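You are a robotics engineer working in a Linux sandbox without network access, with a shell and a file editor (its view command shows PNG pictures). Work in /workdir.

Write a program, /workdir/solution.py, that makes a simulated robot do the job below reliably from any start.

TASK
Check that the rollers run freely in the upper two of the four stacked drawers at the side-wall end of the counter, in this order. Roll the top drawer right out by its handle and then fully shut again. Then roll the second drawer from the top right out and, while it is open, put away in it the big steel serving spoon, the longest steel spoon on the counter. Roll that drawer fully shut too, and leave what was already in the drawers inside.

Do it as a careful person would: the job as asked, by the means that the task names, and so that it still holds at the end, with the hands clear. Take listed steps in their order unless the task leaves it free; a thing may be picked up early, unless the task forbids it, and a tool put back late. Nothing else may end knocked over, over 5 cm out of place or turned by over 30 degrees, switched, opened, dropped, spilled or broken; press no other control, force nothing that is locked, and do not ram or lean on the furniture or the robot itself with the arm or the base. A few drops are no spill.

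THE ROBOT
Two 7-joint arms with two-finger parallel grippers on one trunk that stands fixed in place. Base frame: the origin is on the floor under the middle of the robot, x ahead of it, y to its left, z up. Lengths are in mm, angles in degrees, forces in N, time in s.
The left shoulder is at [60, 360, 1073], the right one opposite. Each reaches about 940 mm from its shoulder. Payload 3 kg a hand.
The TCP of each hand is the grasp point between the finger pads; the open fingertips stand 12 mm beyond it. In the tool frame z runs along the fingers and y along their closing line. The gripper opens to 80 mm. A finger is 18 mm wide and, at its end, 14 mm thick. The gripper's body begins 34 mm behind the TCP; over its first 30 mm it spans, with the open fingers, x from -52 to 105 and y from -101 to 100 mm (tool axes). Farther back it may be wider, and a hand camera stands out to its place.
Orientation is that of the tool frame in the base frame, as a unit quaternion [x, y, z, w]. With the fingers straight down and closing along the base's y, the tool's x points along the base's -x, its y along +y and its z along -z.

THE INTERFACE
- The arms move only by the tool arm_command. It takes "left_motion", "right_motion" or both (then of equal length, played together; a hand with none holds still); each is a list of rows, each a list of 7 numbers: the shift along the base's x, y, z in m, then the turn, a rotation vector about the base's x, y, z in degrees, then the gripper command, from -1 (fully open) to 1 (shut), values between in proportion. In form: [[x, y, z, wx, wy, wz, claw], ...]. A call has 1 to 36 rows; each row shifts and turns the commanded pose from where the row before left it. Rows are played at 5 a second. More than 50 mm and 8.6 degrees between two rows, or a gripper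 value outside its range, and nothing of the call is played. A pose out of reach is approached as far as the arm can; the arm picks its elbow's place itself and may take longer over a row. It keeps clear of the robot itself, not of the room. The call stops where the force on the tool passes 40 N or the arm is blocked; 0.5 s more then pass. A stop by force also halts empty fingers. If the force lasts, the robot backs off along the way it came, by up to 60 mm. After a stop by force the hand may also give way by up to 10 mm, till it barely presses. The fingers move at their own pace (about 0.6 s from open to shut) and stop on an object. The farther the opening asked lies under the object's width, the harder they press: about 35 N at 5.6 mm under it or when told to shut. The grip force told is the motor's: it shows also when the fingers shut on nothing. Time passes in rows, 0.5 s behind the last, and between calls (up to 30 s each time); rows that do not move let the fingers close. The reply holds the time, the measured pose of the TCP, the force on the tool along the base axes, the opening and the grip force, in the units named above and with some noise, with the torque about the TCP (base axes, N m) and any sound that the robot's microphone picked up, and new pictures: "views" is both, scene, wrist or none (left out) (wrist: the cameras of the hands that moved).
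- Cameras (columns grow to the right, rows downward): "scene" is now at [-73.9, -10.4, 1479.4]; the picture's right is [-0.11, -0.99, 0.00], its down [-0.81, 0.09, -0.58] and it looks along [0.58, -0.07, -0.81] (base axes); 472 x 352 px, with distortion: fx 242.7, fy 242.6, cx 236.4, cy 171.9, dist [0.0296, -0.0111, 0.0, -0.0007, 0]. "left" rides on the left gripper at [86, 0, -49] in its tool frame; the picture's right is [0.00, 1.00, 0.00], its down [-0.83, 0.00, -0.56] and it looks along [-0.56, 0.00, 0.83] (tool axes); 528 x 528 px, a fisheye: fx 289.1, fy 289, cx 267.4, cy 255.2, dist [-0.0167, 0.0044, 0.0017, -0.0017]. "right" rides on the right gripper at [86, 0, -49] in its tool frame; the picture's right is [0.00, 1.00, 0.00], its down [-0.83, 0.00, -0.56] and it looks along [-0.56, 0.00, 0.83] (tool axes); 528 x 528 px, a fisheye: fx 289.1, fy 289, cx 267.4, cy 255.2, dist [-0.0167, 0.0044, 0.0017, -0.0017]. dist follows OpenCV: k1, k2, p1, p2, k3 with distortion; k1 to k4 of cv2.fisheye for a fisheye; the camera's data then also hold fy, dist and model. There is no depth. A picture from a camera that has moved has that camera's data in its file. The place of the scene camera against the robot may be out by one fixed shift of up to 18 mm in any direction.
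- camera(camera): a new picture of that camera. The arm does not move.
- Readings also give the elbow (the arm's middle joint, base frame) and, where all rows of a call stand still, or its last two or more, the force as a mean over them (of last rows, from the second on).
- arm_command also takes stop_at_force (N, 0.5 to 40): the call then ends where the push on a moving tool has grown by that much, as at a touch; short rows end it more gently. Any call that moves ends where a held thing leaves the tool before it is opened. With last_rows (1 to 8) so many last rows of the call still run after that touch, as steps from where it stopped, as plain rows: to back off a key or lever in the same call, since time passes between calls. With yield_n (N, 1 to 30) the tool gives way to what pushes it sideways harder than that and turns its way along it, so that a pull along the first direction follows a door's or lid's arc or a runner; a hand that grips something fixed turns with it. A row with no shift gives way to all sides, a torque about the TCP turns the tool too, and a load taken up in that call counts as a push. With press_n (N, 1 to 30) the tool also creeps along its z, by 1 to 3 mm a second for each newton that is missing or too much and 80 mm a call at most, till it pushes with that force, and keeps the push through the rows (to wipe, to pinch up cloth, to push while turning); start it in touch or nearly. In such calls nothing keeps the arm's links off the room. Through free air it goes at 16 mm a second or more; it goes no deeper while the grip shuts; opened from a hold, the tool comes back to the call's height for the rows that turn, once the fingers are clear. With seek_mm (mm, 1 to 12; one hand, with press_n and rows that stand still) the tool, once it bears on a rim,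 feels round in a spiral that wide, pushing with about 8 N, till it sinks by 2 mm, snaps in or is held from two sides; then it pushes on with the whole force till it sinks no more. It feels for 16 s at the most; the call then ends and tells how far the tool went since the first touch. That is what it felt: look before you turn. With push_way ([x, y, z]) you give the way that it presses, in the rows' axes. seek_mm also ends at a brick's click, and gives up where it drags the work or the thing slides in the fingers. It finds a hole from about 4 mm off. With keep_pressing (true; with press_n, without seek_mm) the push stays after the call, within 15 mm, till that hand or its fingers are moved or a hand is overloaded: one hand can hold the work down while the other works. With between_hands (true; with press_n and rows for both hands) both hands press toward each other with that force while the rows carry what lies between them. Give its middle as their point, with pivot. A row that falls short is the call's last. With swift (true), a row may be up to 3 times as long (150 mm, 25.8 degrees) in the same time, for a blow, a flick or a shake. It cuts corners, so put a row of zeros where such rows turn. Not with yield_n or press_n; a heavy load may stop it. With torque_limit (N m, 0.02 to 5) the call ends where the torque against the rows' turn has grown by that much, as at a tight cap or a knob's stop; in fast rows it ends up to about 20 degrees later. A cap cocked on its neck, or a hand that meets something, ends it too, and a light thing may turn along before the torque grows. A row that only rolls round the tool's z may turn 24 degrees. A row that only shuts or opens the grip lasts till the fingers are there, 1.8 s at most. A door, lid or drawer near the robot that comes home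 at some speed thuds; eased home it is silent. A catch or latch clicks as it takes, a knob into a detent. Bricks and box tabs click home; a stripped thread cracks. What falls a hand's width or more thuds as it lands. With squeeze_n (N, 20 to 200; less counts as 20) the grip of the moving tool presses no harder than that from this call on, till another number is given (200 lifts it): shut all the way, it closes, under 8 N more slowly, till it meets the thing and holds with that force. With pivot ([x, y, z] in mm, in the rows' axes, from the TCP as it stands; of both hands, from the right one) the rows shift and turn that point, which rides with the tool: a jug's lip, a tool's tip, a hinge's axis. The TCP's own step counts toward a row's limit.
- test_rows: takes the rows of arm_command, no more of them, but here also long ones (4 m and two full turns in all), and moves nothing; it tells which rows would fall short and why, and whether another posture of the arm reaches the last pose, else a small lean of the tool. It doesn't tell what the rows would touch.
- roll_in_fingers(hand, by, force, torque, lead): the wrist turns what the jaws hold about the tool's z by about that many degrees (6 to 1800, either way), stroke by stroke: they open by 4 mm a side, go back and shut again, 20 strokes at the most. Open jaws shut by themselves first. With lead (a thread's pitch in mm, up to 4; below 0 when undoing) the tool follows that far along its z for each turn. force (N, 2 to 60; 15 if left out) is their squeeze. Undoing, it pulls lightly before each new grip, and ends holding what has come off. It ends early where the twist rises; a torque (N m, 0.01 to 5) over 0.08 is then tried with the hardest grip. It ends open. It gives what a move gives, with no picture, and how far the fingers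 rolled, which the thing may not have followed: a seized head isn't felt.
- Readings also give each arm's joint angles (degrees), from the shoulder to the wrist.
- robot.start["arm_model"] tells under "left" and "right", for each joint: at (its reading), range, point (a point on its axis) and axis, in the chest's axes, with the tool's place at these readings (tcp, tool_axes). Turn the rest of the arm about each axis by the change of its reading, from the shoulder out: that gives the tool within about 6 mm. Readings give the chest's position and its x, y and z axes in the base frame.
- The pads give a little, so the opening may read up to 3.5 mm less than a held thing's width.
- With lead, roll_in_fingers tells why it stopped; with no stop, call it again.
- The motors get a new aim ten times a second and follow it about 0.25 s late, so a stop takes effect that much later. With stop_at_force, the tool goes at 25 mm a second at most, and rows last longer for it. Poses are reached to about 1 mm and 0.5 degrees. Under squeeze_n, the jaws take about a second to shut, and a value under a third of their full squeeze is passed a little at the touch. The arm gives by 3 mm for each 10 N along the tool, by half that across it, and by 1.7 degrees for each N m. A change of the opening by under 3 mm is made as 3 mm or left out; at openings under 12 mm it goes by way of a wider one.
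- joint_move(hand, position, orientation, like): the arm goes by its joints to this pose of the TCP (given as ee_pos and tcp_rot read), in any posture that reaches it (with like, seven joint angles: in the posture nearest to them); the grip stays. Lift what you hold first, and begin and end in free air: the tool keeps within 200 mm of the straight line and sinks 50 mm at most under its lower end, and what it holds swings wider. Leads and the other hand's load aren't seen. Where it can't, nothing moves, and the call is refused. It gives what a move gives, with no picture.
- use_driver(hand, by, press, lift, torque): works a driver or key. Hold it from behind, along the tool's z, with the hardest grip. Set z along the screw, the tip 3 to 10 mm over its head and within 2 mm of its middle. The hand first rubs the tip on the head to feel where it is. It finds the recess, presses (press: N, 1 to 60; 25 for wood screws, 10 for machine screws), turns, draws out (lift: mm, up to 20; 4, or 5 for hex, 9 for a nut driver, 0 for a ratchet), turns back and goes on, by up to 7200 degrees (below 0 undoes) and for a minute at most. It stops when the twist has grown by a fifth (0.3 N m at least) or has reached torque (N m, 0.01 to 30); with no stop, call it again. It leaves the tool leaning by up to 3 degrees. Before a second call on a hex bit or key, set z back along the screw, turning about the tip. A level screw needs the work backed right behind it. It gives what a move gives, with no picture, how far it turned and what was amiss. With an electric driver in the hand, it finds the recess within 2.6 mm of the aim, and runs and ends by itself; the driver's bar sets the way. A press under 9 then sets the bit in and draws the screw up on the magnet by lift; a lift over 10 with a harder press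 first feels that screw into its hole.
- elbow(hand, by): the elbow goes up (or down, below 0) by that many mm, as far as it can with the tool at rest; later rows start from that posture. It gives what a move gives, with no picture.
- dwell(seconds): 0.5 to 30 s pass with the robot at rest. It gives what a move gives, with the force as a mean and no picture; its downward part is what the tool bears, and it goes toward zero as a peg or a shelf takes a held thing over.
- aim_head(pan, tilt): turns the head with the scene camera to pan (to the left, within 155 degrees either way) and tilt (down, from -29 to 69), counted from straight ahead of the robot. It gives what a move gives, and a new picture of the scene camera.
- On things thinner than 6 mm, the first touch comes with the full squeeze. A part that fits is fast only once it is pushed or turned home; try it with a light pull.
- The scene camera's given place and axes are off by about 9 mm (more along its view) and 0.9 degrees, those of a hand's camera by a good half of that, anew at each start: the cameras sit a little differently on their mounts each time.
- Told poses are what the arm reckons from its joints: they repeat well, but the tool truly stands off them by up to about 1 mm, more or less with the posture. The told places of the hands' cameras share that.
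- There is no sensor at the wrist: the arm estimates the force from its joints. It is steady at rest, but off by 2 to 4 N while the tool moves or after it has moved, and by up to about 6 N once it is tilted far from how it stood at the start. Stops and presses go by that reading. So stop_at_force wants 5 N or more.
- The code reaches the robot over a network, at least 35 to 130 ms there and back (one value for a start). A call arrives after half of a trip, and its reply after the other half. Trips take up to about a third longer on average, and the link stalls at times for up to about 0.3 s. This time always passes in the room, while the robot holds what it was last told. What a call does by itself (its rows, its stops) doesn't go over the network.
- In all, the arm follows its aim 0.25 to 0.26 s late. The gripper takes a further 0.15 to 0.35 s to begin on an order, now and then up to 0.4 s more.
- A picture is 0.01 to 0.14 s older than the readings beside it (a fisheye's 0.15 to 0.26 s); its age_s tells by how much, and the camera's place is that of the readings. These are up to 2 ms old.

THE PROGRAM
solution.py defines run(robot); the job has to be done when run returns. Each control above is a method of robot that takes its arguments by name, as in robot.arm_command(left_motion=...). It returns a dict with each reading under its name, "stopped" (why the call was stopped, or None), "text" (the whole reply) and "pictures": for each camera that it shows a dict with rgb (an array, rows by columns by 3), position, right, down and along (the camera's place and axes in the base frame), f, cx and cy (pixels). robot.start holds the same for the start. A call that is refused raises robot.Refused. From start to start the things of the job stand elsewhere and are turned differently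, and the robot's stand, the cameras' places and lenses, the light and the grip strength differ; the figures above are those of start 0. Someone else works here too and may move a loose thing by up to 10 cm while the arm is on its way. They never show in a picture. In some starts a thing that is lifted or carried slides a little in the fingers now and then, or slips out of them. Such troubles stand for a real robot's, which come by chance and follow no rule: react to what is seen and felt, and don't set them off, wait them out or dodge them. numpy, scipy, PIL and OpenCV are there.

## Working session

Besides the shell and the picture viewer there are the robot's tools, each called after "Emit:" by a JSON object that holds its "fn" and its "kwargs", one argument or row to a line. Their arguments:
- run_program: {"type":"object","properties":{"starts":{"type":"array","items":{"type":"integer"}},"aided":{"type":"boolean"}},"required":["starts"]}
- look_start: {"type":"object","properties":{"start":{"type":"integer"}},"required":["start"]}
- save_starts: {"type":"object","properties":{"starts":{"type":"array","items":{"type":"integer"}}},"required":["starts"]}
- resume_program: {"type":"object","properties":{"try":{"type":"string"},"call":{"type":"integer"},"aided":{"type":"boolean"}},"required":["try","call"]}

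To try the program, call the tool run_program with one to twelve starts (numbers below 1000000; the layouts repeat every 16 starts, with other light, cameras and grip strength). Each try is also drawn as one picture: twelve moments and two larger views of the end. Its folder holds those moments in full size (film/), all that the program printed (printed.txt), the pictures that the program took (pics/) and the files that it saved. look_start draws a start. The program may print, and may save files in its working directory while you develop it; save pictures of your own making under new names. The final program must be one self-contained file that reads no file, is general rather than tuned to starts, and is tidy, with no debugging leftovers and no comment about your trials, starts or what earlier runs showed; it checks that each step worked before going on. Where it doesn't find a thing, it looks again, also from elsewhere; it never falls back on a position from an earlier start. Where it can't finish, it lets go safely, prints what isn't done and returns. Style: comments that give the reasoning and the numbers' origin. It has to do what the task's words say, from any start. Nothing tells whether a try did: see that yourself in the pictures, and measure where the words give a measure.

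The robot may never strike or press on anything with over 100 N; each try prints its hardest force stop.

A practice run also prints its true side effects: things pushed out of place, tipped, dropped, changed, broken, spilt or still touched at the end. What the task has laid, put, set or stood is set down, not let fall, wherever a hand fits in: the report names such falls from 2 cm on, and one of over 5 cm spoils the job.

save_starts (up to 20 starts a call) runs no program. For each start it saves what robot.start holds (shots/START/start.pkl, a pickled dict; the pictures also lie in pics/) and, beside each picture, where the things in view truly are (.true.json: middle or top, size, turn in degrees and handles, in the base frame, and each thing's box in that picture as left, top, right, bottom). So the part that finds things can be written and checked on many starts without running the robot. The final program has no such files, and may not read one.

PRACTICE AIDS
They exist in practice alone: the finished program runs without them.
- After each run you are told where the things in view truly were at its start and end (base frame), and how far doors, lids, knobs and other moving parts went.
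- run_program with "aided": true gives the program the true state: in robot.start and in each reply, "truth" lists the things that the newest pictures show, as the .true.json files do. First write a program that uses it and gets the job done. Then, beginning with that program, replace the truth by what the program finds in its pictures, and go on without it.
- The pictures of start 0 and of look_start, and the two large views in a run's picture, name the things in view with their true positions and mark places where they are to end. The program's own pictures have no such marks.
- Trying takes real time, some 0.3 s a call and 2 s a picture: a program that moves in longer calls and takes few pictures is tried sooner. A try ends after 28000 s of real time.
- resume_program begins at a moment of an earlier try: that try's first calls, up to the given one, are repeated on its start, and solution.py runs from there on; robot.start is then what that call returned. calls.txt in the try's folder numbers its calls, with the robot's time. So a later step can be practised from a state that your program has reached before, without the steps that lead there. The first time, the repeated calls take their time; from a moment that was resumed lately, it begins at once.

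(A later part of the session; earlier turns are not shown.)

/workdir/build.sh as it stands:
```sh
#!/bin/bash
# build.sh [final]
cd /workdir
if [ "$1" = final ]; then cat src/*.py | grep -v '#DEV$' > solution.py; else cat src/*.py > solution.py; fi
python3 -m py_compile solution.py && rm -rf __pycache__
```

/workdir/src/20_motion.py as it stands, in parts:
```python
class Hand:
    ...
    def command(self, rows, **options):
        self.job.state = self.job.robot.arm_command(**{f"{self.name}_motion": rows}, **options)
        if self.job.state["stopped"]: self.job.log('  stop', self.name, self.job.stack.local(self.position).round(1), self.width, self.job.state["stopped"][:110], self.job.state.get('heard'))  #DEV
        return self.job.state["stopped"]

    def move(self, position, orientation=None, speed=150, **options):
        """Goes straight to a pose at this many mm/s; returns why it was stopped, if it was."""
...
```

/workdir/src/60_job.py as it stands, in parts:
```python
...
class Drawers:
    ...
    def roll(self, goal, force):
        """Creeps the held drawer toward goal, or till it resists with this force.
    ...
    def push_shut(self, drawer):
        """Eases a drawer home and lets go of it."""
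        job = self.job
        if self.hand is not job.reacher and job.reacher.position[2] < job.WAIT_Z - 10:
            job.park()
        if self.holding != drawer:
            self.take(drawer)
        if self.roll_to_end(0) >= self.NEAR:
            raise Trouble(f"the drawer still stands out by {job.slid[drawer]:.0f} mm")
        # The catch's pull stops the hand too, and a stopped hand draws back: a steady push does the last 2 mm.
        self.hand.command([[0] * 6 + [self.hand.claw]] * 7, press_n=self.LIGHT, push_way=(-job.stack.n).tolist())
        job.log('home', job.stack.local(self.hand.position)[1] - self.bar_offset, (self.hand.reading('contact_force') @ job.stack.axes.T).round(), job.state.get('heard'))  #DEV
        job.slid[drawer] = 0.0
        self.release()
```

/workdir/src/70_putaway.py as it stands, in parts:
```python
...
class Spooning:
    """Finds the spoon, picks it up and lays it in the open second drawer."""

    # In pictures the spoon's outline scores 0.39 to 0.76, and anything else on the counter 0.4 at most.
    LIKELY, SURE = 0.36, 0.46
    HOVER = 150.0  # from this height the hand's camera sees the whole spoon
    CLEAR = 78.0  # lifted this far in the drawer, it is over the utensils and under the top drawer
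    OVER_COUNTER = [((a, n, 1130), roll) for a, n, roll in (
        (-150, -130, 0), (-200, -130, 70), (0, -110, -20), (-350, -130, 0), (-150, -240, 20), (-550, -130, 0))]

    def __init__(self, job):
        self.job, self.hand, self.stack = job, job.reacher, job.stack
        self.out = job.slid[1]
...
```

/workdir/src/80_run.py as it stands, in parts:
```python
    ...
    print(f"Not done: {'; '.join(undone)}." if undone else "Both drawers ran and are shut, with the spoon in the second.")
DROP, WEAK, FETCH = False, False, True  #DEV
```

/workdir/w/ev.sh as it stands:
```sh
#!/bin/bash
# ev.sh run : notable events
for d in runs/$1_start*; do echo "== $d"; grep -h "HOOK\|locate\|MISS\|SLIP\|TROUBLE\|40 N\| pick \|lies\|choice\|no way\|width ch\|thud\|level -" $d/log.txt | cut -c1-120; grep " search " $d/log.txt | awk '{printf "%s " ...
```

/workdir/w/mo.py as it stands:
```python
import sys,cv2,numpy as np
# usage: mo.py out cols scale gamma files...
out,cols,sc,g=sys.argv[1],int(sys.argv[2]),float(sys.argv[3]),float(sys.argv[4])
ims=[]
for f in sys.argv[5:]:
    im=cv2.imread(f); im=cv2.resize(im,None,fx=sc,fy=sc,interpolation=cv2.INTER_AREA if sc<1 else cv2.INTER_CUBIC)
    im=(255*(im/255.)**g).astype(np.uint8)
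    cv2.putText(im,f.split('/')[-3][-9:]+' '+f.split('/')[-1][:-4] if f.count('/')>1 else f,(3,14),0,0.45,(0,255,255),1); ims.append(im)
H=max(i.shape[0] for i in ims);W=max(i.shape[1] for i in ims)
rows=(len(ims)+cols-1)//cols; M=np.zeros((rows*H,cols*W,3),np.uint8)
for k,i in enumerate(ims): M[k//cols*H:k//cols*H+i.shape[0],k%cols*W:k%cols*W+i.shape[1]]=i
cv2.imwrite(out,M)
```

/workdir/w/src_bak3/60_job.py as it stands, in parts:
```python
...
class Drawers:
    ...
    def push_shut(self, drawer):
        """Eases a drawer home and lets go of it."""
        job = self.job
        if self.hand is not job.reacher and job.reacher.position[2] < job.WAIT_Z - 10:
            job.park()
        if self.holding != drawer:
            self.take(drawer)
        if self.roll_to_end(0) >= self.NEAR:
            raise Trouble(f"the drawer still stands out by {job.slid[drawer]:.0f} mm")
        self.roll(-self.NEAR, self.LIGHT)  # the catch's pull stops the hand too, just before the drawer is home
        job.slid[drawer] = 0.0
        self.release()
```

```bash
cd /workdir; python3 - <<'E'
p='src/60_job.py'; s=open(p).read()
s=s.replace("""        # The catch's pull stops the hand too, and a stopped hand draws back: a steady push does the last 2 mm.
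        self.hand.command([[0] * 6 + [self.hand.claw]] * 7, press_n=self.LIGHT, push_way=(-job.stack.n).tolist())
""","""        self.roll(-self.NEAR, self.LIGHT)  # the catch's pull stops the hand too, just before the drawer is home
        # A stopped hand draws back a little, and the drawer with it; 2 mm more press with about 10 N.
        self.hand.move(self.hand.position - 2 * job.stack.n)
""")
open(p,'w').write(s)
p='src/80_run.py'; s=open(p).read()
s=s.replace("DROP, WEAK, FETCH = False, False, True","DROP, WEAK, FETCH = False, False, False")
open(p,'w').write(s)
E
./build.sh
```

```text
(no output)
```

Emit:
{"fn": "run_program", "kwargs": {
  "starts": [139,88,90,65,67,71]
}}

```text
start 139: the program ran to its end; ended at 227 s after 81 calls; force stops 0; side effects: none; picture: runs/035_start139/film.png
truly, at the start (base frame, mm): top drawer middle [983.0, -222.0, 779.0], slid to 0.0 (shut 0.0, open 475.0); second drawer middle [983.0, -222.0, 635.0], slid to 0.0 (shut 0.0, open 475.0); serving spoon middle [874.0, -246.0, 916.0], turned -148.0 degrees
truly, at the end (base frame, mm): top drawer middle [983.0, -222.0, 779.0], slid to 0.0 (shut 0.0, open 475.0); second drawer middle [983.0, -222.0, 635.0], slid to 0.0 (shut 0.0, open 475.0); carrot dish middle [1056.0, -381.0, 937.0], turned -135.0 degrees; third drawer middle [983.0, -222.0, 491.0], slid to 0.0 (shut 0.0, open 475.0); small wooden spoon middle [1083.0, -260.0, 909.0], turned -22.0 degrees
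truly, parts that move: top drawer slides from 0 (shut) to 475 (open) mm: 0 at the start, 0 to 474.9 on the way, 0 at the end; second drawer slides from 0 (shut) to 475 (open) mm: 0 at the start, 0 to 475 on the way, 0 at the end; third drawer slides from 0 (shut) to 475 (open) mm: 0 at the start, 0 to 0 on the way, 0 at the end
Both drawers ran and are shut, with the spoon in the second.

start 88: the program ran to its end; ended at 213 s after 81 calls; force stops 0; side effects: none; picture: runs/035_start88/film.png
truly, at the start (base frame, mm): top drawer middle [983.0, -222.0, 779.0], slid to 0.0 (shut 0.0, open 475.0); second drawer middle [983.0, -222.0, 635.0], slid to 0.0 (shut 0.0, open 475.0); serving spoon middle [843.0, -223.0, 916.0], turned 107.0 degrees
truly, at the end (base frame, mm): top drawer middle [983.0, -222.0, 779.0], slid to 0.0 (shut 0.0, open 475.0); second drawer middle [983.0, -222.0, 635.0], slid to 0.0 (shut 0.0, open 475.0); carrot dish middle [1056.0, -381.0, 937.0], turned -135.0 degrees; third drawer middle [983.0, -222.0, 491.0], slid to 0.0 (shut 0.0, open 475.0); small wooden spoon middle [1083.0, -260.0, 909.0], turned -22.0 degrees
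truly, parts that move: top drawer slides from 0 (shut) to 475 (open) mm: 0 at the start, 0 to 474.8 on the way, 0 at the end; second drawer slides from 0 (shut) to 475 (open) mm: 0 at the start, 0 to 475 on the way, 0 at the end; third drawer slides from 0 (shut) to 475 (open) mm: 0 at the start, 0 to 0 on the way, 0 at the end
Both drawers ran and are shut, with the spoon in the second.

start 90: the program ran to its end; ended at 216 s after 80 calls; force stops 0; side effects: none; picture: runs/035_start90/film.png
truly, at the start (base frame, mm): top drawer middle [983.0, -222.0, 779.0], slid to 0.0 (shut 0.0, open 475.0); second drawer middle [983.0, -222.0, 635.0], slid to 0.0 (shut 0.0, open 475.0); serving spoon middle [832.0, -320.0, 916.0], turned -149.0 degrees
truly, at the end (base frame, mm): top drawer middle [983.0, -222.0, 779.0], slid to -0.0 (shut 0.0, open 475.0); second drawer middle [983.0, -222.0, 635.0], slid to 0.0 (shut 0.0, open 475.0); carrot dish middle [1056.0, -381.0, 937.0], turned -135.0 degrees; third drawer middle [983.0, -222.0, 491.0], slid to 0.0 (shut 0.0, open 475.0); small wooden spoon middle [1083.0, -260.0, 909.0], turned -22.0 degrees
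truly, parts that move: top drawer slides from 0 (shut) to 475 (open) mm: 0 at the start, 0 to 474.8 on the way, -0 at the end; second drawer slides from 0 (shut) to 475 (open) mm: 0 at the start, 0 to 475 on the way, 0 at the end; third drawer slides from 0 (shut) to 475 (open) mm: 0 at the start, 0 to 0 on the way, 0 at the end; kitchen scale tare button slides from 0 (shut) to 2 (open) mm: -0 at the start, -0 to -0 on the way, -0 at the end; store cupboard drawer slides from 0 (shut) to 475 (open) mm: -0 at the start, -0 to -0 on the way, -0 at the end
Both drawers ran and are shut, with the spoon in the second.

start 65: the program ran to its end; ended at 226 s after 80 calls; force stops 0; side effects: none; picture: runs/035_start65/film.png
truly, at the start (base frame, mm): top drawer middle [983.0, -151.0, 779.0], slid to 0.0 (shut 0.0, open 475.0); second drawer middle [983.0, -151.0, 635.0], slid to 0.0 (shut 0.0, open 475.0); serving spoon middle [736.0, -107.0, 916.0], turned 50.0 degrees
truly, at the end (base frame, mm): top drawer middle [983.0, -151.0, 779.0], slid to -0.0 (shut 0.0, open 475.0); second drawer middle [982.0, -151.0, 635.0], slid to 0.2 (shut 0.0, open 475.0); third drawer middle [983.0, -151.0, 491.0], slid to 0.0 (shut 0.0, open 475.0); carrot dish middle [1056.0, -310.0, 937.0], turned -135.0 degrees; kitchen scale tare button middle [628.0, -613.0, 924.0], slid to -0.0 (shut 0.0, open 2.0); small wooden spoon middle [1083.0, -189.0, 909.0], turned -22.0 degrees; kitchen scale middle [728.0, -629.0, 914.0], turned -132.0 degrees
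truly, parts that move: top drawer slides from 0 (shut) to 475 (open) mm: 0 at the start, 0 to 474.9 on the way, -0 at the end; second drawer slides from 0 (shut) to 475 (open) mm: 0 at the start, 0 to 475 on the way, 0.2 at the end; third drawer slides from 0 (shut) to 475 (open) mm: 0 at the start, 0 to 0 on the way, 0 at the end; kitchen scale tare button slides from 0 (shut) to 2 (open) mm: -0 at the start, -0 to -0 on the way, -0 at the end
Both drawers ran and are shut, with the spoon in the second.

start 67: the program ran to its end; ended at 221 s after 81 calls; force stops 0; side effects: none; picture: runs/035_start67/film.png
truly, at the start (base frame, mm): top drawer middle [983.0, -151.0, 779.0], slid to 0.0 (shut 0.0, open 475.0); second drawer middle [983.0, -151.0, 635.0], slid to 0.0 (shut 0.0, open 475.0); serving spoon middle [788.0, -202.0, 916.0], turned 169.0 degrees
truly, at the end (base frame, mm): top drawer middle [983.0, -151.0, 779.0], slid to 0.0 (shut 0.0, open 475.0); second drawer middle [983.0, -151.0, 635.0], slid to 0.0 (shut 0.0, open 475.0); third drawer middle [983.0, -151.0, 491.0], slid to 0.0 (shut 0.0, open 475.0); carrot dish middle [1056.0, -310.0, 937.0], turned -135.0 degrees; small wooden spoon middle [1083.0, -189.0, 909.0], turned -22.0 degrees; kitchen scale tare button middle [628.0, -613.0, 924.0], slid to -0.0 (shut 0.0, open 2.0); kitchen scale middle [728.0, -629.0, 914.0], turned -132.0 degrees
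truly, parts that move: top drawer slides from 0 (shut) to 475 (open) mm: 0 at the start, 0 to 474.8 on the way, 0 at the end; second drawer slides from 0 (shut) to 475 (open) mm: 0 at the start, 0 to 474.9 on the way, 0 at the end; third drawer slides from 0 (shut) to 475 (open) mm: 0 at the start, 0 to 0 on the way, 0 at the end; kitchen scale tare button slides from 0 (shut) to 2 (open) mm: -0 at the start, -0 to -0 on the way, -0 at the end
Both drawers ran and are shut, with the spoon in the second.

start 71: the program ran to its end; ended at 275 s after 104 calls; force stops 0; side effects: none; picture: runs/035_start71/film.png
truly, at the start (base frame, mm): top drawer middle [588.0, -802.0, 779.0], slid to 0.0 (shut 0.0, open 475.0); second drawer middle [588.0, -802.0, 635.0], slid to 0.0 (shut 0.0, open 475.0); serving spoon middle [411.0, -648.0, 916.0], turned -26.0 degrees
truly, at the end (base frame, mm): top drawer middle [588.0, -802.0, 779.0], slid to -0.0 (shut 0.0, open 475.0); second drawer middle [588.0, -802.0, 635.0], slid to -0.0 (shut 0.0, open 475.0); serving spoon middle [610.0, -796.0, 627.0], turned 91.0 degrees; third drawer middle [588.0, -802.0, 491.0], slid to 0.0 (shut 0.0, open 475.0)
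truly, parts that move: top drawer slides from 0 (shut) to 475 (open) mm: 0 at the start, 0 to 474.9 on the way, -0 at the end; second drawer slides from 0 (shut) to 475 (open) mm: 0 at the start, 0 to 475 on the way, -0 at the end; third drawer slides from 0 (shut) to 475 (open) mm: 0 at the start, 0 to 0 on the way, 0 at the end; kitchen scale tare button slides from 0 (shut) to 2 (open) mm: -0 at the start, -0 to -0 on the way, -0 at the end; store cupboard drawer slides from 0 (shut) to 475 (open) mm: -0 at the start, -0 to -0 on the way, -0 at the end
Both drawers ran and are shut, with the spoon in the second.
```

```bash
cd /workdir; python3 - <<'E'
p='src/70_putaway.py'; s=open(p).read()
s=s.replace("""    # In pictures the spoon's outline scores 0.39 to 0.76, and anything else on the counter 0.4 at most.
""","""    # An outline with a sharp edge all round would score 1. Steel's edges fade where it mirrors
    # its ground, which leaves the spoon about 0.6; the counter's grain and other things stay under 0.4.
""")
open(p,'w').write(s)
E
./build.sh; grep -h " home " runs/035*/log.txt | cut -c1-80; w/ev.sh 035
```

```text
83.5 home 0.21266130670090666 [-0. 10.  4.] None
222.8 home -0.5656800794182053 [-3. 11.  4.] None
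84.2 home 2.335018551123626 [-2.  6.  2.] None
221.4 home -1.131643797653001 [2. 2. 3.] None
84.2 home 0.35220069076310834 [-2.  9.  5.] None
216.7 home -0.004196463055717636 [0. 6. 5.] None
86.3 home -0.19999566818080083 [2. 5. 3.] None
271.2 home -0.07253432711129726 [4. 5. 3.] None
82.1 home 0.2840195700635064 [-1. 11. -0.] None
208.7 home -1.0611139503372935 [ 2. 10.  3.] None
81.5 home -0.06950662722784529 [-1.  6.  1.] None
211.0 home -1.059908691692468 [-4. 18.  7.] None
== runs/035_start139
159.2 choice Grip(side=-1, pitch=10, roll=0, yaw=0) 1.4:-100/90/5
170.4 pick 8.1 [-120.5 -180.3  920.6] 42.3
193.1 lies [-102.  232.  617.] 90.0 0.66
0.64 0.56 
== runs/035_start65
157.1 choice Grip(side=-1, pitch=0, roll=0, yaw=0) 1.4:-100/90/5
168.2 pick 8.2 [-115.3  -37.8  921.3] 23.9
191.2 lies [-102.  228.  617.] 90.0 0.57
0.56 0.54 
== runs/035_start67
154.3 choice Grip(side=1, pitch=0, roll=0, yaw=0) 1.4:-95/90/5
166.1 pick 7.8 [-193.  -119.4  921.1] 39.5
188.7 lies [-97. 230. 617.] 90.0 0.64
0.61 0.62 
== runs/035_start71
159.5 choice Grip(side=-1, pitch=0, roll=0, yaw=0) 0.1:25/90/0
173.1 pick 31.9 [-157.5 -101.9  921.9] 0.0
194.1 choice Grip(side=-1, pitch=0, roll=0, yaw=0) 0.1:25/90/0
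204.7 pick 8.0 [-240.3 -129.1  920.4] 38.8
228.5 lies [ 25. 228. 617.] 90.0 0.51
0.56 0.54 0.53 0.58 
== runs/035_start88
149.7 choice Grip(side=1, pitch=0, roll=-8, yaw=0) 1.7:-95/90/5
160.0 pick 7.9 [ -87.7 -127.9  923.5] 32.9
181.0 lies [-103.  236.  617.] 92.0 0.55
0.57 0.55 
== runs/035_start90
151.0 choice Grip(side=1, pitch=0, roll=16, yaw=0) 1.4:-100/90/5
161.2 pick 7.5 [-198.  -206.3  926.8] 44.0
183.2 lies [-100.  238.  617.] 90.0 0.56
0.57 0.59 
```

Emit:
{"fn": "run_program", "kwargs": {
  "starts": [144,145,146,147,148,149,150,151,152,153,154,155]
}}

```text
start 144: the program ran to its end; ended at 217 s after 80 calls; force stops 0; side effects: none; picture: runs/036_start144/film.png
truly, at the start (base frame, mm): top drawer middle [841.0, -222.0, 779.0], slid to 0.0 (shut 0.0, open 475.0); second drawer middle [841.0, -222.0, 635.0], slid to 0.0 (shut 0.0, open 475.0); serving spoon middle [688.0, -243.0, 916.0], turned 62.0 degrees; carrot dish middle [914.0, -381.0, 937.0], turned -135.0 degrees
truly, at the end (base frame, mm): top drawer middle [841.0, -222.0, 779.0], slid to -0.0 (shut 0.0, open 475.0); second drawer middle [841.0, -222.0, 635.0], slid to -0.0 (shut 0.0, open 475.0); carrot dish middle [914.0, -381.0, 937.0], turned -135.0 degrees; third drawer middle [841.0, -222.0, 491.0], slid to 0.0 (shut 0.0, open 475.0); small wooden spoon middle [941.0, -260.0, 909.0], turned -22.0 degrees
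truly, parts that move: top drawer slides from 0 (shut) to 475 (open) mm: 0 at the start, 0 to 447.9 on the way, -0 at the end; second drawer slides from 0 (shut) to 475 (open) mm: 0 at the start, 0 to 448.2 on the way, -0 at the end; third drawer slides from 0 (shut) to 475 (open) mm: 0 at the start, 0 to 0 on the way, 0 at the end
Drawer 1 meets the robot's own deck at about 448 of 475 mm.
Drawer 2 meets the robot's own deck at about 449 of 475 mm.
Both drawers ran and are shut, with the spoon in the second.

start 145: the program ran to its end; ended at 228 s after 80 calls; force stops 0; side effects: none; picture: runs/036_start145/film.png
truly, at the start (base frame, mm): top drawer middle [983.0, -151.0, 779.0], slid to 0.0 (shut 0.0, open 475.0); second drawer middle [983.0, -151.0, 635.0], slid to 0.0 (shut 0.0, open 475.0); serving spoon middle [736.0, -107.0, 916.0], turned 50.0 degrees
truly, at the end (base frame, mm): top drawer middle [983.0, -151.0, 779.0], slid to -0.0 (shut 0.0, open 475.0); second drawer middle [983.0, -151.0, 635.0], slid to -0.0 (shut 0.0, open 475.0); third drawer middle [983.0, -151.0, 491.0], slid to 0.0 (shut 0.0, open 475.0); carrot dish middle [1056.0, -310.0, 937.0], turned -135.0 degrees; kitchen scale tare button middle [628.0, -613.0, 924.0], slid to -0.0 (shut 0.0, open 2.0); small wooden spoon middle [1083.0, -189.0, 909.0], turned -22.0 degrees; kitchen scale middle [728.0, -629.0, 914.0], turned -132.0 degrees
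truly, parts that move: top drawer slides from 0 (shut) to 475 (open) mm: 0 at the start, 0 to 474.9 on the way, -0 at the end; second drawer slides from 0 (shut) to 475 (open) mm: 0 at the start, 0 to 475 on the way, -0 at the end; third drawer slides from 0 (shut) to 475 (open) mm: 0 at the start, 0 to 0 on the way, 0 at the end; kitchen scale tare button slides from 0 (shut) to 2 (open) mm: -0 at the start, -0 to -0 on the way, -0 at the end
Both drawers ran and are shut, with the spoon in the second.

start 146: the program ran to its end; ended at 219 s after 80 calls; force stops 0; side effects: none; picture: runs/036_start146/film.png
truly, at the start (base frame, mm): top drawer middle [841.0, -292.0, 779.0], slid to 0.0 (shut 0.0, open 475.0); second drawer middle [841.0, -292.0, 635.0], slid to 0.0 (shut 0.0, open 475.0); serving spoon middle [782.0, -293.0, 916.0], turned -122.0 degrees
truly, at the end (base frame, mm): top drawer middle [841.0, -292.0, 779.0], slid to 0.0 (shut 0.0, open 475.0); second drawer middle [841.0, -292.0, 635.0], slid to -0.0 (shut 0.0, open 475.0); carrot dish middle [914.0, -452.0, 937.0], turned -135.0 degrees; third drawer middle [841.0, -292.0, 491.0], slid to 0.0 (shut 0.0, open 475.0); small wooden spoon middle [941.0, -330.0, 909.0], turned -22.0 degrees
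truly, parts that move: top drawer slides from 0 (shut) to 475 (open) mm: 0 at the start, 0 to 448.1 on the way, 0 at the end; second drawer slides from 0 (shut) to 475 (open) mm: 0 at the start, 0 to 448.3 on the way, -0 at the end; third drawer slides from 0 (shut) to 475 (open) mm: 0 at the start, 0 to 0 on the way, 0 at the end
Drawer 1 meets the robot's own deck at about 448 of 475 mm.
Drawer 2 meets the robot's own deck at about 448 of 475 mm.
Both drawers ran and are shut, with the spoon in the second.

start 147: the program ran to its end; ended at 224 s after 80 calls; force stops 0; side effects: none; picture: runs/036_start147/film.png
truly, at the start (base frame, mm): top drawer middle [983.0, -151.0, 779.0], slid to 0.0 (shut 0.0, open 475.0); second drawer middle [983.0, -151.0, 635.0], slid to 0.0 (shut 0.0, open 475.0); serving spoon middle [788.0, -202.0, 916.0], turned 169.0 degrees
truly, at the end (base frame, mm): top drawer middle [983.0, -151.0, 779.0], slid to 0.0 (shut 0.0, open 475.0); second drawer middle [983.0, -151.0, 635.0], slid to -0.0 (shut 0.0, open 475.0); third drawer middle [983.0, -151.0, 491.0], slid to 0.0 (shut 0.0, open 475.0); carrot dish middle [1056.0, -310.0, 937.0], turned -135.0 degrees; kitchen scale tare button middle [628.0, -613.0, 924.0], slid to -0.0 (shut 0.0, open 2.0); small wooden spoon middle [1083.0, -189.0, 909.0], turned -22.0 degrees; kitchen scale middle [728.0, -629.0, 914.0], turned -132.0 degrees
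truly, parts that move: top drawer slides from 0 (shut) to 475 (open) mm: 0 at the start, 0 to 475 on the way, 0 at the end; second drawer slides from 0 (shut) to 475 (open) mm: 0 at the start, 0 to 475 on the way, -0 at the end; third drawer slides from 0 (shut) to 475 (open) mm: 0 at the start, 0 to 0 on the way, 0 at the end; kitchen scale tare button slides from 0 (shut) to 2 (open) mm: -0 at the start, -0 to -0 on the way, -0 at the end
Both drawers ran and are shut, with the spoon in the second.

start 148: the program ran to its end; ended at 222 s after 80 calls; force stops 0; side effects: none; picture: runs/036_start148/film.png
truly, at the start (base frame, mm): top drawer middle [912.0, -222.0, 779.0], slid to 0.0 (shut 0.0, open 475.0); second drawer middle [912.0, -222.0, 635.0], slid to 0.0 (shut 0.0, open 475.0); serving spoon middle [734.0, -257.0, 916.0], turned 11.0 degrees
truly, at the end (base frame, mm): top drawer middle [912.0, -222.0, 779.0], slid to -0.0 (shut 0.0, open 475.0); second drawer middle [912.0, -222.0, 635.0], slid to -0.0 (shut 0.0, open 475.0); carrot dish middle [985.0, -381.0, 937.0], turned -135.0 degrees; third drawer middle [912.0, -222.0, 491.0], slid to 0.0 (shut 0.0, open 475.0); small wooden spoon middle [1012.0, -260.0, 909.0], turned -22.0 degrees
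truly, parts that move: top drawer slides from 0 (shut) to 475 (open) mm: 0 at the start, 0 to 475 on the way, -0 at the end; second drawer slides from 0 (shut) to 475 (open) mm: 0 at the start, 0 to 475 on the way, -0 at the end; third drawer slides from 0 (shut) to 475 (open) mm: 0 at the start, 0 to 0 on the way, 0 at the end
Both drawers ran and are shut, with the spoon in the second.

start 149: the program ran to its end; ended at 269 s after 100 calls; force stops 0; side effects: none; picture: runs/036_start149/film.png
truly, at the start (base frame, mm): top drawer middle [912.0, -292.0, 779.0], slid to 0.0 (shut 0.0, open 475.0); second drawer middle [912.0, -292.0, 635.0], slid to 0.0 (shut 0.0, open 475.0); serving spoon middle [737.0, -317.0, 916.0], turned 118.0 degrees
truly, at the end (base frame, mm): top drawer middle [912.0, -292.0, 779.0], slid to -0.0 (shut 0.0, open 475.0); second drawer middle [912.0, -292.0, 635.0], slid to -0.0 (shut 0.0, open 475.0); carrot dish middle [985.0, -452.0, 937.0], turned -135.0 degrees; third drawer middle [912.0, -292.0, 491.0], slid to 0.0 (shut 0.0, open 475.0); small wooden spoon middle [1012.0, -331.0, 909.0], turned -22.0 degrees
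truly, parts that move: top drawer slides from 0 (shut) to 475 (open) mm: 0 at the start, 0 to 475 on the way, -0 at the end; second drawer slides from 0 (shut) to 475 (open) mm: 0 at the start, 0 to 475 on the way, -0 at the end; third drawer slides from 0 (shut) to 475 (open) mm: 0 at the start, 0 to 0 on the way, 0 at the end
Stopped: the spoon fell into the drawer and could not be laid straight.
Not done: lay the spoon in it.

start 150: the program ran to its end; ended at 270 s after 95 calls; force stops 0; side effects: none; picture: runs/036_start150/film.png
truly, at the start (base frame, mm): top drawer middle [947.0, -186.0, 779.0], slid to 0.0 (shut 0.0, open 475.0); second drawer middle [947.0, -186.0, 635.0], slid to 0.0 (shut 0.0, open 475.0); serving spoon middle [764.0, -248.0, 916.0], turned 40.0 degrees
truly, at the end (base frame, mm): top drawer middle [947.0, -186.0, 779.0], slid to -0.0 (shut 0.0, open 475.0); second drawer middle [947.0, -186.0, 635.0], slid to 0.0 (shut 0.0, open 475.0); carrot dish middle [1020.0, -346.0, 937.0], turned -135.0 degrees; third drawer middle [947.0, -186.0, 491.0], slid to 0.0 (shut 0.0, open 475.0); small wooden spoon middle [1047.0, -224.0, 909.0], turned -22.0 degrees
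truly, parts that move: top drawer slides from 0 (shut) to 475 (open) mm: 0 at the start, 0 to 474.9 on the way, -0 at the end; second drawer slides from 0 (shut) to 475 (open) mm: 0 at the start, 0 to 475 on the way, 0 at the end; third drawer slides from 0 (shut) to 475 (open) mm: 0 at the start, 0 to 0 on the way, 0 at the end
Both drawers ran and are shut, with the spoon in the second.

start 151: the program ran to its end; ended at 243 s after 88 calls; force stops 0; side effects: none; picture: runs/036_start151/film.png
truly, at the start (base frame, mm): top drawer middle [588.0, -802.0, 779.0], slid to 0.0 (shut 0.0, open 475.0); second drawer middle [588.0, -802.0, 635.0], slid to 0.0 (shut 0.0, open 475.0); serving spoon middle [411.0, -648.0, 916.0], turned -26.0 degrees
truly, at the end (base frame, mm): top drawer middle [588.0, -802.0, 779.0], slid to -0.0 (shut 0.0, open 475.0); second drawer middle [588.0, -802.0, 635.0], slid to 0.0 (shut 0.0, open 475.0); serving spoon middle [608.0, -795.0, 627.0], turned 90.0 degrees; third drawer middle [588.0, -802.0, 491.0], slid to 0.0 (shut 0.0, open 475.0)
truly, parts that move: top drawer slides from 0 (shut) to 475 (open) mm: 0 at the start, 0 to 475 on the way, -0 at the end; second drawer slides from 0 (shut) to 475 (open) mm: 0 at the start, 0 to 475 on the way, 0 at the end; third drawer slides from 0 (shut) to 475 (open) mm: 0 at the start, 0 to 0 on the way, 0 at the end
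Both drawers ran and are shut, with the spoon in the second.

start 152: the program ran to its end; ended at 217 s after 81 calls; force stops 0; side effects: none; picture: runs/036_start152/film.png
truly, at the start (base frame, mm): top drawer middle [983.0, -222.0, 779.0], slid to 0.0 (shut 0.0, open 475.0); second drawer middle [983.0, -222.0, 635.0], slid to 0.0 (shut 0.0, open 475.0); serving spoon middle [843.0, -223.0, 916.0], turned 107.0 degrees
truly, at the end (base frame, mm): top drawer middle [983.0, -222.0, 779.0], slid to -0.0 (shut 0.0, open 475.0); second drawer middle [983.0, -222.0, 635.0], slid to 0.0 (shut 0.0, open 475.0); carrot dish middle [1056.0, -381.0, 937.0], turned -135.0 degrees; third drawer middle [983.0, -222.0, 491.0], slid to 0.0 (shut 0.0, open 475.0); small wooden spoon middle [1083.0, -260.0, 909.0], turned -22.0 degrees
truly, parts that move: top drawer slides from 0 (shut) to 475 (open) mm: 0 at the start, 0 to 474.9 on the way, -0 at the end; second drawer slides from 0 (shut) to 475 (open) mm: 0 at the start, 0 to 475 on the way, 0 at the end; third drawer slides from 0 (shut) to 475 (open) mm: 0 at the start, 0 to 0 on the way, 0 at the end
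Both drawers ran and are shut, with the spoon in the second.

start 153: the program ran to its end; ended at 201 s after 77 calls; force stops 0; side effects: none; picture: runs/036_start153/film.png
truly, at the start (base frame, mm): top drawer middle [770.0, -292.0, 779.0], slid to 0.0 (shut 0.0, open 475.0); second drawer middle [770.0, -292.0, 635.0], slid to 0.0 (shut 0.0, open 475.0); serving spoon middle [599.0, -278.0, 916.0], turned -14.0 degrees; carrot dish middle [844.0, -452.0, 937.0], turned -135.0 degrees; small wooden spoon middle [871.0, -331.0, 909.0], turned -22.0 degrees
truly, at the end (base frame, mm): top drawer middle [770.0, -292.0, 779.0], slid to -0.0 (shut 0.0, open 475.0); second drawer middle [770.0, -292.0, 635.0], slid to -0.0 (shut 0.0, open 475.0); carrot dish middle [844.0, -452.0, 937.0], turned -135.0 degrees; third drawer middle [770.0, -292.0, 491.0], slid to 0.0 (shut 0.0, open 475.0); small wooden spoon middle [871.0, -331.0, 909.0], turned -22.0 degrees
truly, parts that move: top drawer slides from 0 (shut) to 475 (open) mm: 0 at the start, 0 to 348.3 on the way, -0 at the end; second drawer slides from 0 (shut) to 475 (open) mm: 0 at the start, 0 to 348.4 on the way, -0 at the end; third drawer slides from 0 (shut) to 475 (open) mm: 0 at the start, 0 to 0 on the way, 0 at the end
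Drawer 1 meets the robot's own deck at about 348 of 475 mm.
Drawer 2 meets the robot's own deck at about 348 of 475 mm.
Both drawers ran and are shut, with the spoon in the second.

start 154: the program ran to its end; ended at 259 s after 96 calls; force stops 0; side effects: none; picture: runs/036_start154/film.png
truly, at the start (base frame, mm): top drawer middle [983.0, -222.0, 779.0], slid to 0.0 (shut 0.0, open 475.0); second drawer middle [983.0, -222.0, 635.0], slid to 0.0 (shut 0.0, open 475.0); serving spoon middle [832.0, -320.0, 916.0], turned -149.0 degrees
truly, at the end (base frame, mm): top drawer middle [983.0, -222.0, 779.0], slid to -0.0 (shut 0.0, open 475.0); second drawer middle [983.0, -222.0, 635.0], slid to -0.0 (shut 0.0, open 475.0); third drawer middle [983.0, -222.0, 491.0], slid to 0.0 (shut 0.0, open 475.0); carrot dish middle [1056.0, -381.0, 937.0], turned -135.0 degrees; small wooden spoon middle [1083.0, -260.0, 909.0], turned -22.0 degrees
truly, parts that move: top drawer slides from 0 (shut) to 475 (open) mm: 0 at the start, 0 to 474.9 on the way, -0 at the end; second drawer slides from 0 (shut) to 475 (open) mm: 0 at the start, 0 to 475 on the way, -0 at the end; third drawer slides from 0 (shut) to 475 (open) mm: 0 at the start, 0 to 0 on the way, 0 at the end; kitchen scale tare button slides from 0 (shut) to 2 (open) mm: -0 at the start, -0 to -0 on the way, -0 at the end; store cupboard drawer slides from 0 (shut) to 475 (open) mm: -0 at the start, -0 to -0 on the way, -0 at the end
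Both drawers ran and are shut, with the spoon in the second.

start 155: the program ran to its end; ended at 401 s after 143 calls; force stops 0; side effects: none; picture: runs/036_start155/film.png
truly, at the start (base frame, mm): top drawer middle [983.0, -222.0, 779.0], slid to 0.0 (shut 0.0, open 475.0); second drawer middle [983.0, -222.0, 635.0], slid to 0.0 (shut 0.0, open 475.0); serving spoon middle [874.0, -246.0, 916.0], turned -148.0 degrees
truly, at the end (base frame, mm): top drawer middle [983.0, -222.0, 779.0], slid to 0.0 (shut 0.0, open 475.0); second drawer middle [983.0, -222.0, 635.0], slid to 0.0 (shut 0.0, open 475.0); carrot dish middle [1056.0, -381.0, 937.0], turned -135.0 degrees; third drawer middle [983.0, -222.0, 491.0], slid to 0.0 (shut 0.0, open 475.0); small wooden spoon middle [1080.0, -290.0, 909.0], turned -17.0 degrees
truly, parts that move: top drawer slides from 0 (shut) to 475 (open) mm: 0 at the start, 0 to 475 on the way, 0 at the end; second drawer slides from 0 (shut) to 475 (open) mm: 0 at the start, 0 to 475 on the way, 0 at the end; third drawer slides from 0 (shut) to 475 (open) mm: 0 at the start, 0 to 0 on the way, 0 at the end
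Both drawers ran and are shut, with the spoon in the second.
```

```bash
cd /workdir; for s in 149 155; do echo == $s; awk '$1>135' runs/036_start$s/log.txt | grep -v " plan \| at " | cut -c1-135; done; w/ev.sh 036 | grep -c SLIP
```

```text
== 149
137.7 lanes 0.0:130/90/0 0.1:25/90/0 1.0:125/-90/0 1.3:130/90/5 1.4:25/90/5 1.4:35/-90/0 1.5:-100/90/5 1.5:130/90/-6 1.6:25/90/-6 2.2:1
143.5 search [-141. -140.  905.] 73.0 0.59
153.7 choice Grip(side=1, pitch=0, roll=0, yaw=0) 0.1:25/90/0
154.7 search [-142. -140.  905.] 73.0 0.62
165.7   level 0 7.9 0.2
165.7 pick 7.9 [-135.1 -117.4  920.9] 37.0
166.6 leg [-135. -117.  956.] [-0.3 -0.4 -0.2] 7.9
167.8 leg [-135.  -76.  956.] [-0.6  0.6  0.1] 7.9
169.1   stop right [-93.6   9.2 956.3] 0.0 stopped in row 5 (right hand): the held thing left the tool; the commanded pose is now the m
169.1 leg [-94.   9. 956.] [  94.7 -260.8    0.3] 0.0
169.1 SLIP [-94.   9. 956.] thud
180.6 search [-160.  111.  617.] 273.5 0.34
187.5 search [-154.  -35.  617.] 75.5 0.54
202.6 search [-153.  144.  617.] 278.5 0.38
208.8 search [-155.  -36.  617.] 75.0 0.56
224.0 search [-168.  -37.  617.] 70.0 0.59
235.7 search [-168.  -35.  617.] 70.0 0.57
TROUBLE the spoon fell into the drawer and could not be laid straight
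262.8   stop left [ 44.3   3.6 654.1] 11.2 stopped in row 26 (left hand): the force on the tool changed by as much as was asked; the co
262.8 roll -12 11 -0.0 11.2 [-1.  1. -2.] click
263.6   stop left [ 44.3   3.6 654.1] 11.2 stopped in row 2 (left hand): the force on the tool changed by as much as was asked; the com
263.6 roll -12 11 -0.1 11.2 [-0.  1. -2.] None
264.4 home -0.28347967808928276 [-4. 12.  4.] None
== 155
142.4 lanes 0.0:130/90/0 0.0:25/90/0 0.9:125/-90/0 1.0:35/-90/0 1.3:130/90/5 1.3:25/90/5 1.4:-95/90/5 1.5:130/90/-6 1.5:25/90/-6 2.1:12
148.7 search [ -94. -186.  905.] 166.5 0.59
163.2 choice Grip(side=-1, pitch=10, roll=0, yaw=0) 1.4:-95/90/5
164.4 search [ -77. -191.  905.] 168.0 0.52
174.2   level 0 9.6 0.1
174.2 pick 9.6 [-100.3 -186.4  921. ] 29.3
191.8 search [ -96. -185.  905.] 167.0 0.61
201.9 choice Grip(side=1, pitch=-12, roll=0, yaw=0) 3.0:25/90/-12
203.0 search [ -94. -189.  905.] 167.0 0.69
213.3   level 0 0.0 -0.7
216.1 pick 32.0 [-116.7 -183.1  921.4] 0.1
228.6 search [ -49. -250.  905.] 175.0 0.5
243.7 choice Grip(side=-1, pitch=30, roll=0, yaw=-20) FETCH
244.8 search [ -50. -250.  905.] 172.0 0.55
252.2   stop right [ -72.6 -246.2  930.4] 32.4 stopped in row 9 (right hand): the force on the tool changed by as much as was asked; th
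252.2 pick 32.4 [ -72.6 -246.2  930.4] 0.0
268.3 search [ -47. -250.  905.] 175.0 0.53
284.0 choice Grip(side=-1, pitch=30, roll=8, yaw=-20) FETCH
285.1 search [ -49. -251.  905.] 172.0 0.55
294.8   level 0 7.6 -0.1
294.8 pick 7.6 [ -72.5 -246.5  926.9] 29.9
295.6 leg [ -73. -248.  940.] [-0.2 -0.1 -0.8] 7.6
297.2 leg [-142. -191.  940.] [ 0.5 -0.3 -0.6] 7.6
298.9   stop right [-140.9 -190.2  932.5] 4.4 stopped in row 5 (right hand): the force on the tool changed by as much as was asked; the
298.9 leg [-141. -190.  932.] [0.7 1.5 6.6] 4.4
298.9 width changed 4.4
317.0 search [-116. -195.  905.] 147.5 0.56
331.3 choice Grip(side=-1, pitch=10, roll=0, yaw=0) 1.4:-95/90/5
332.4 search [-116. -195.  905.] 147.0 0.59
342.3   level 0 8.0 0.1
342.3 pick 8.0 [-136.4 -182.2  921. ] 29.9
343.5 leg [-137. -182.  956.] [-0.5 -0.2  0.2] 8.0
344.5 leg [-137. -142.  956.] [-0.2 -0.6 -0.3] 8.0
349.0 leg [-94. 259. 958.] [ 1.6 -0.1  0.2] 8.0
352.0 leg [-95. 260. 713.] [0.2 0.4 0.2] 8.0
356.3   stop right [-94.1 259.5 633.7] 8.0 stopped in row 17 (right hand): the force on the tool changed by as much as was asked; the c
356.3 leg [-94. 259. 634.] [ 1.   0.3 -1.2] 8.0
365.3 lies [-99. 234. 617.] 90.0 0.58
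374.3   stop left [-38.2 441.7 654.1] 10.8 stopped in row 9 (left hand): the force on the tool changed by as much as was asked; the com
374.3 roll -12 11 439.3 10.8 [-1. -3.  2.] None
394.0   stop left [-44.1   2.  653.9] 10.8 stopped in row 17 (left hand): the force on the tool changed by as much as was asked; the co
394.0 roll -12 11 -0.4 10.8 [-3. -2.  1.] click
395.0   stop left [-43.8   1.3 653.6] 10.8 stopped in row 2 (left hand): the force on the tool changed by as much as was asked; the com
395.0 roll -12 11 -1.1 10.8 [-2.  2.  4.] None
395.8 home -1.4265603542408534 [-3. 12.  8.] None
2
```

```bash
cd /workdir; ls runs/036_start149/pics runs/036_start155/pics | tr '\n' ' '; python3 w/mo.py w/m.png 3 0.8 0.7 $(ls runs/036_start149/pics/*right.png | tail -6); python3 w/mo.py w/m2.png 4 0.7 0.8 $(ls runs/036_start155/pics/*right.png | tail -11 | head -8)
```

```text
runs/036_start149/pics: 000_left.json 000_left.png 000_right.json 000_right.png 000_scene.json 000_scene.png 005_right.json 005_right.png 010_right.json 010_right.png 020_left.json 020_left.png 047_left.json 047_left.png 062_right.json 062_right.png 067_right.json 067_right.png 071_right.json 071_right.png 076_right.json 076_right.png 092_right.json 092_right.png 096_right.json 096_right.png 101_right.json 101_right.png 105_right.json 105_right.png 110_right.json 110_right.png 115_right.json 115_right.png  runs/036_start155/pics: 000_left.json 000_left.png 000_right.json 000_right.png 000_scene.json 000_scene.png 005_right.json 005_right.png 010_right.json 010_right.png 020_left.json 020_left.png 051_left.json 051_left.png 066_right.json 066_right.png 071_right.json 071_right.png 075_right.json 075_right.png 080_right.json 080_right.png 093_right.json 093_right.png 098_right.json 098_right.png 111_right.json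 111_right.png 116_right.json 116_right.png 127_right.json 127_right.png 132_right.json 132_right.png 148_right.json 148_right.png 152_right.json 152_right.png 167_right.json 167_right.png 
```

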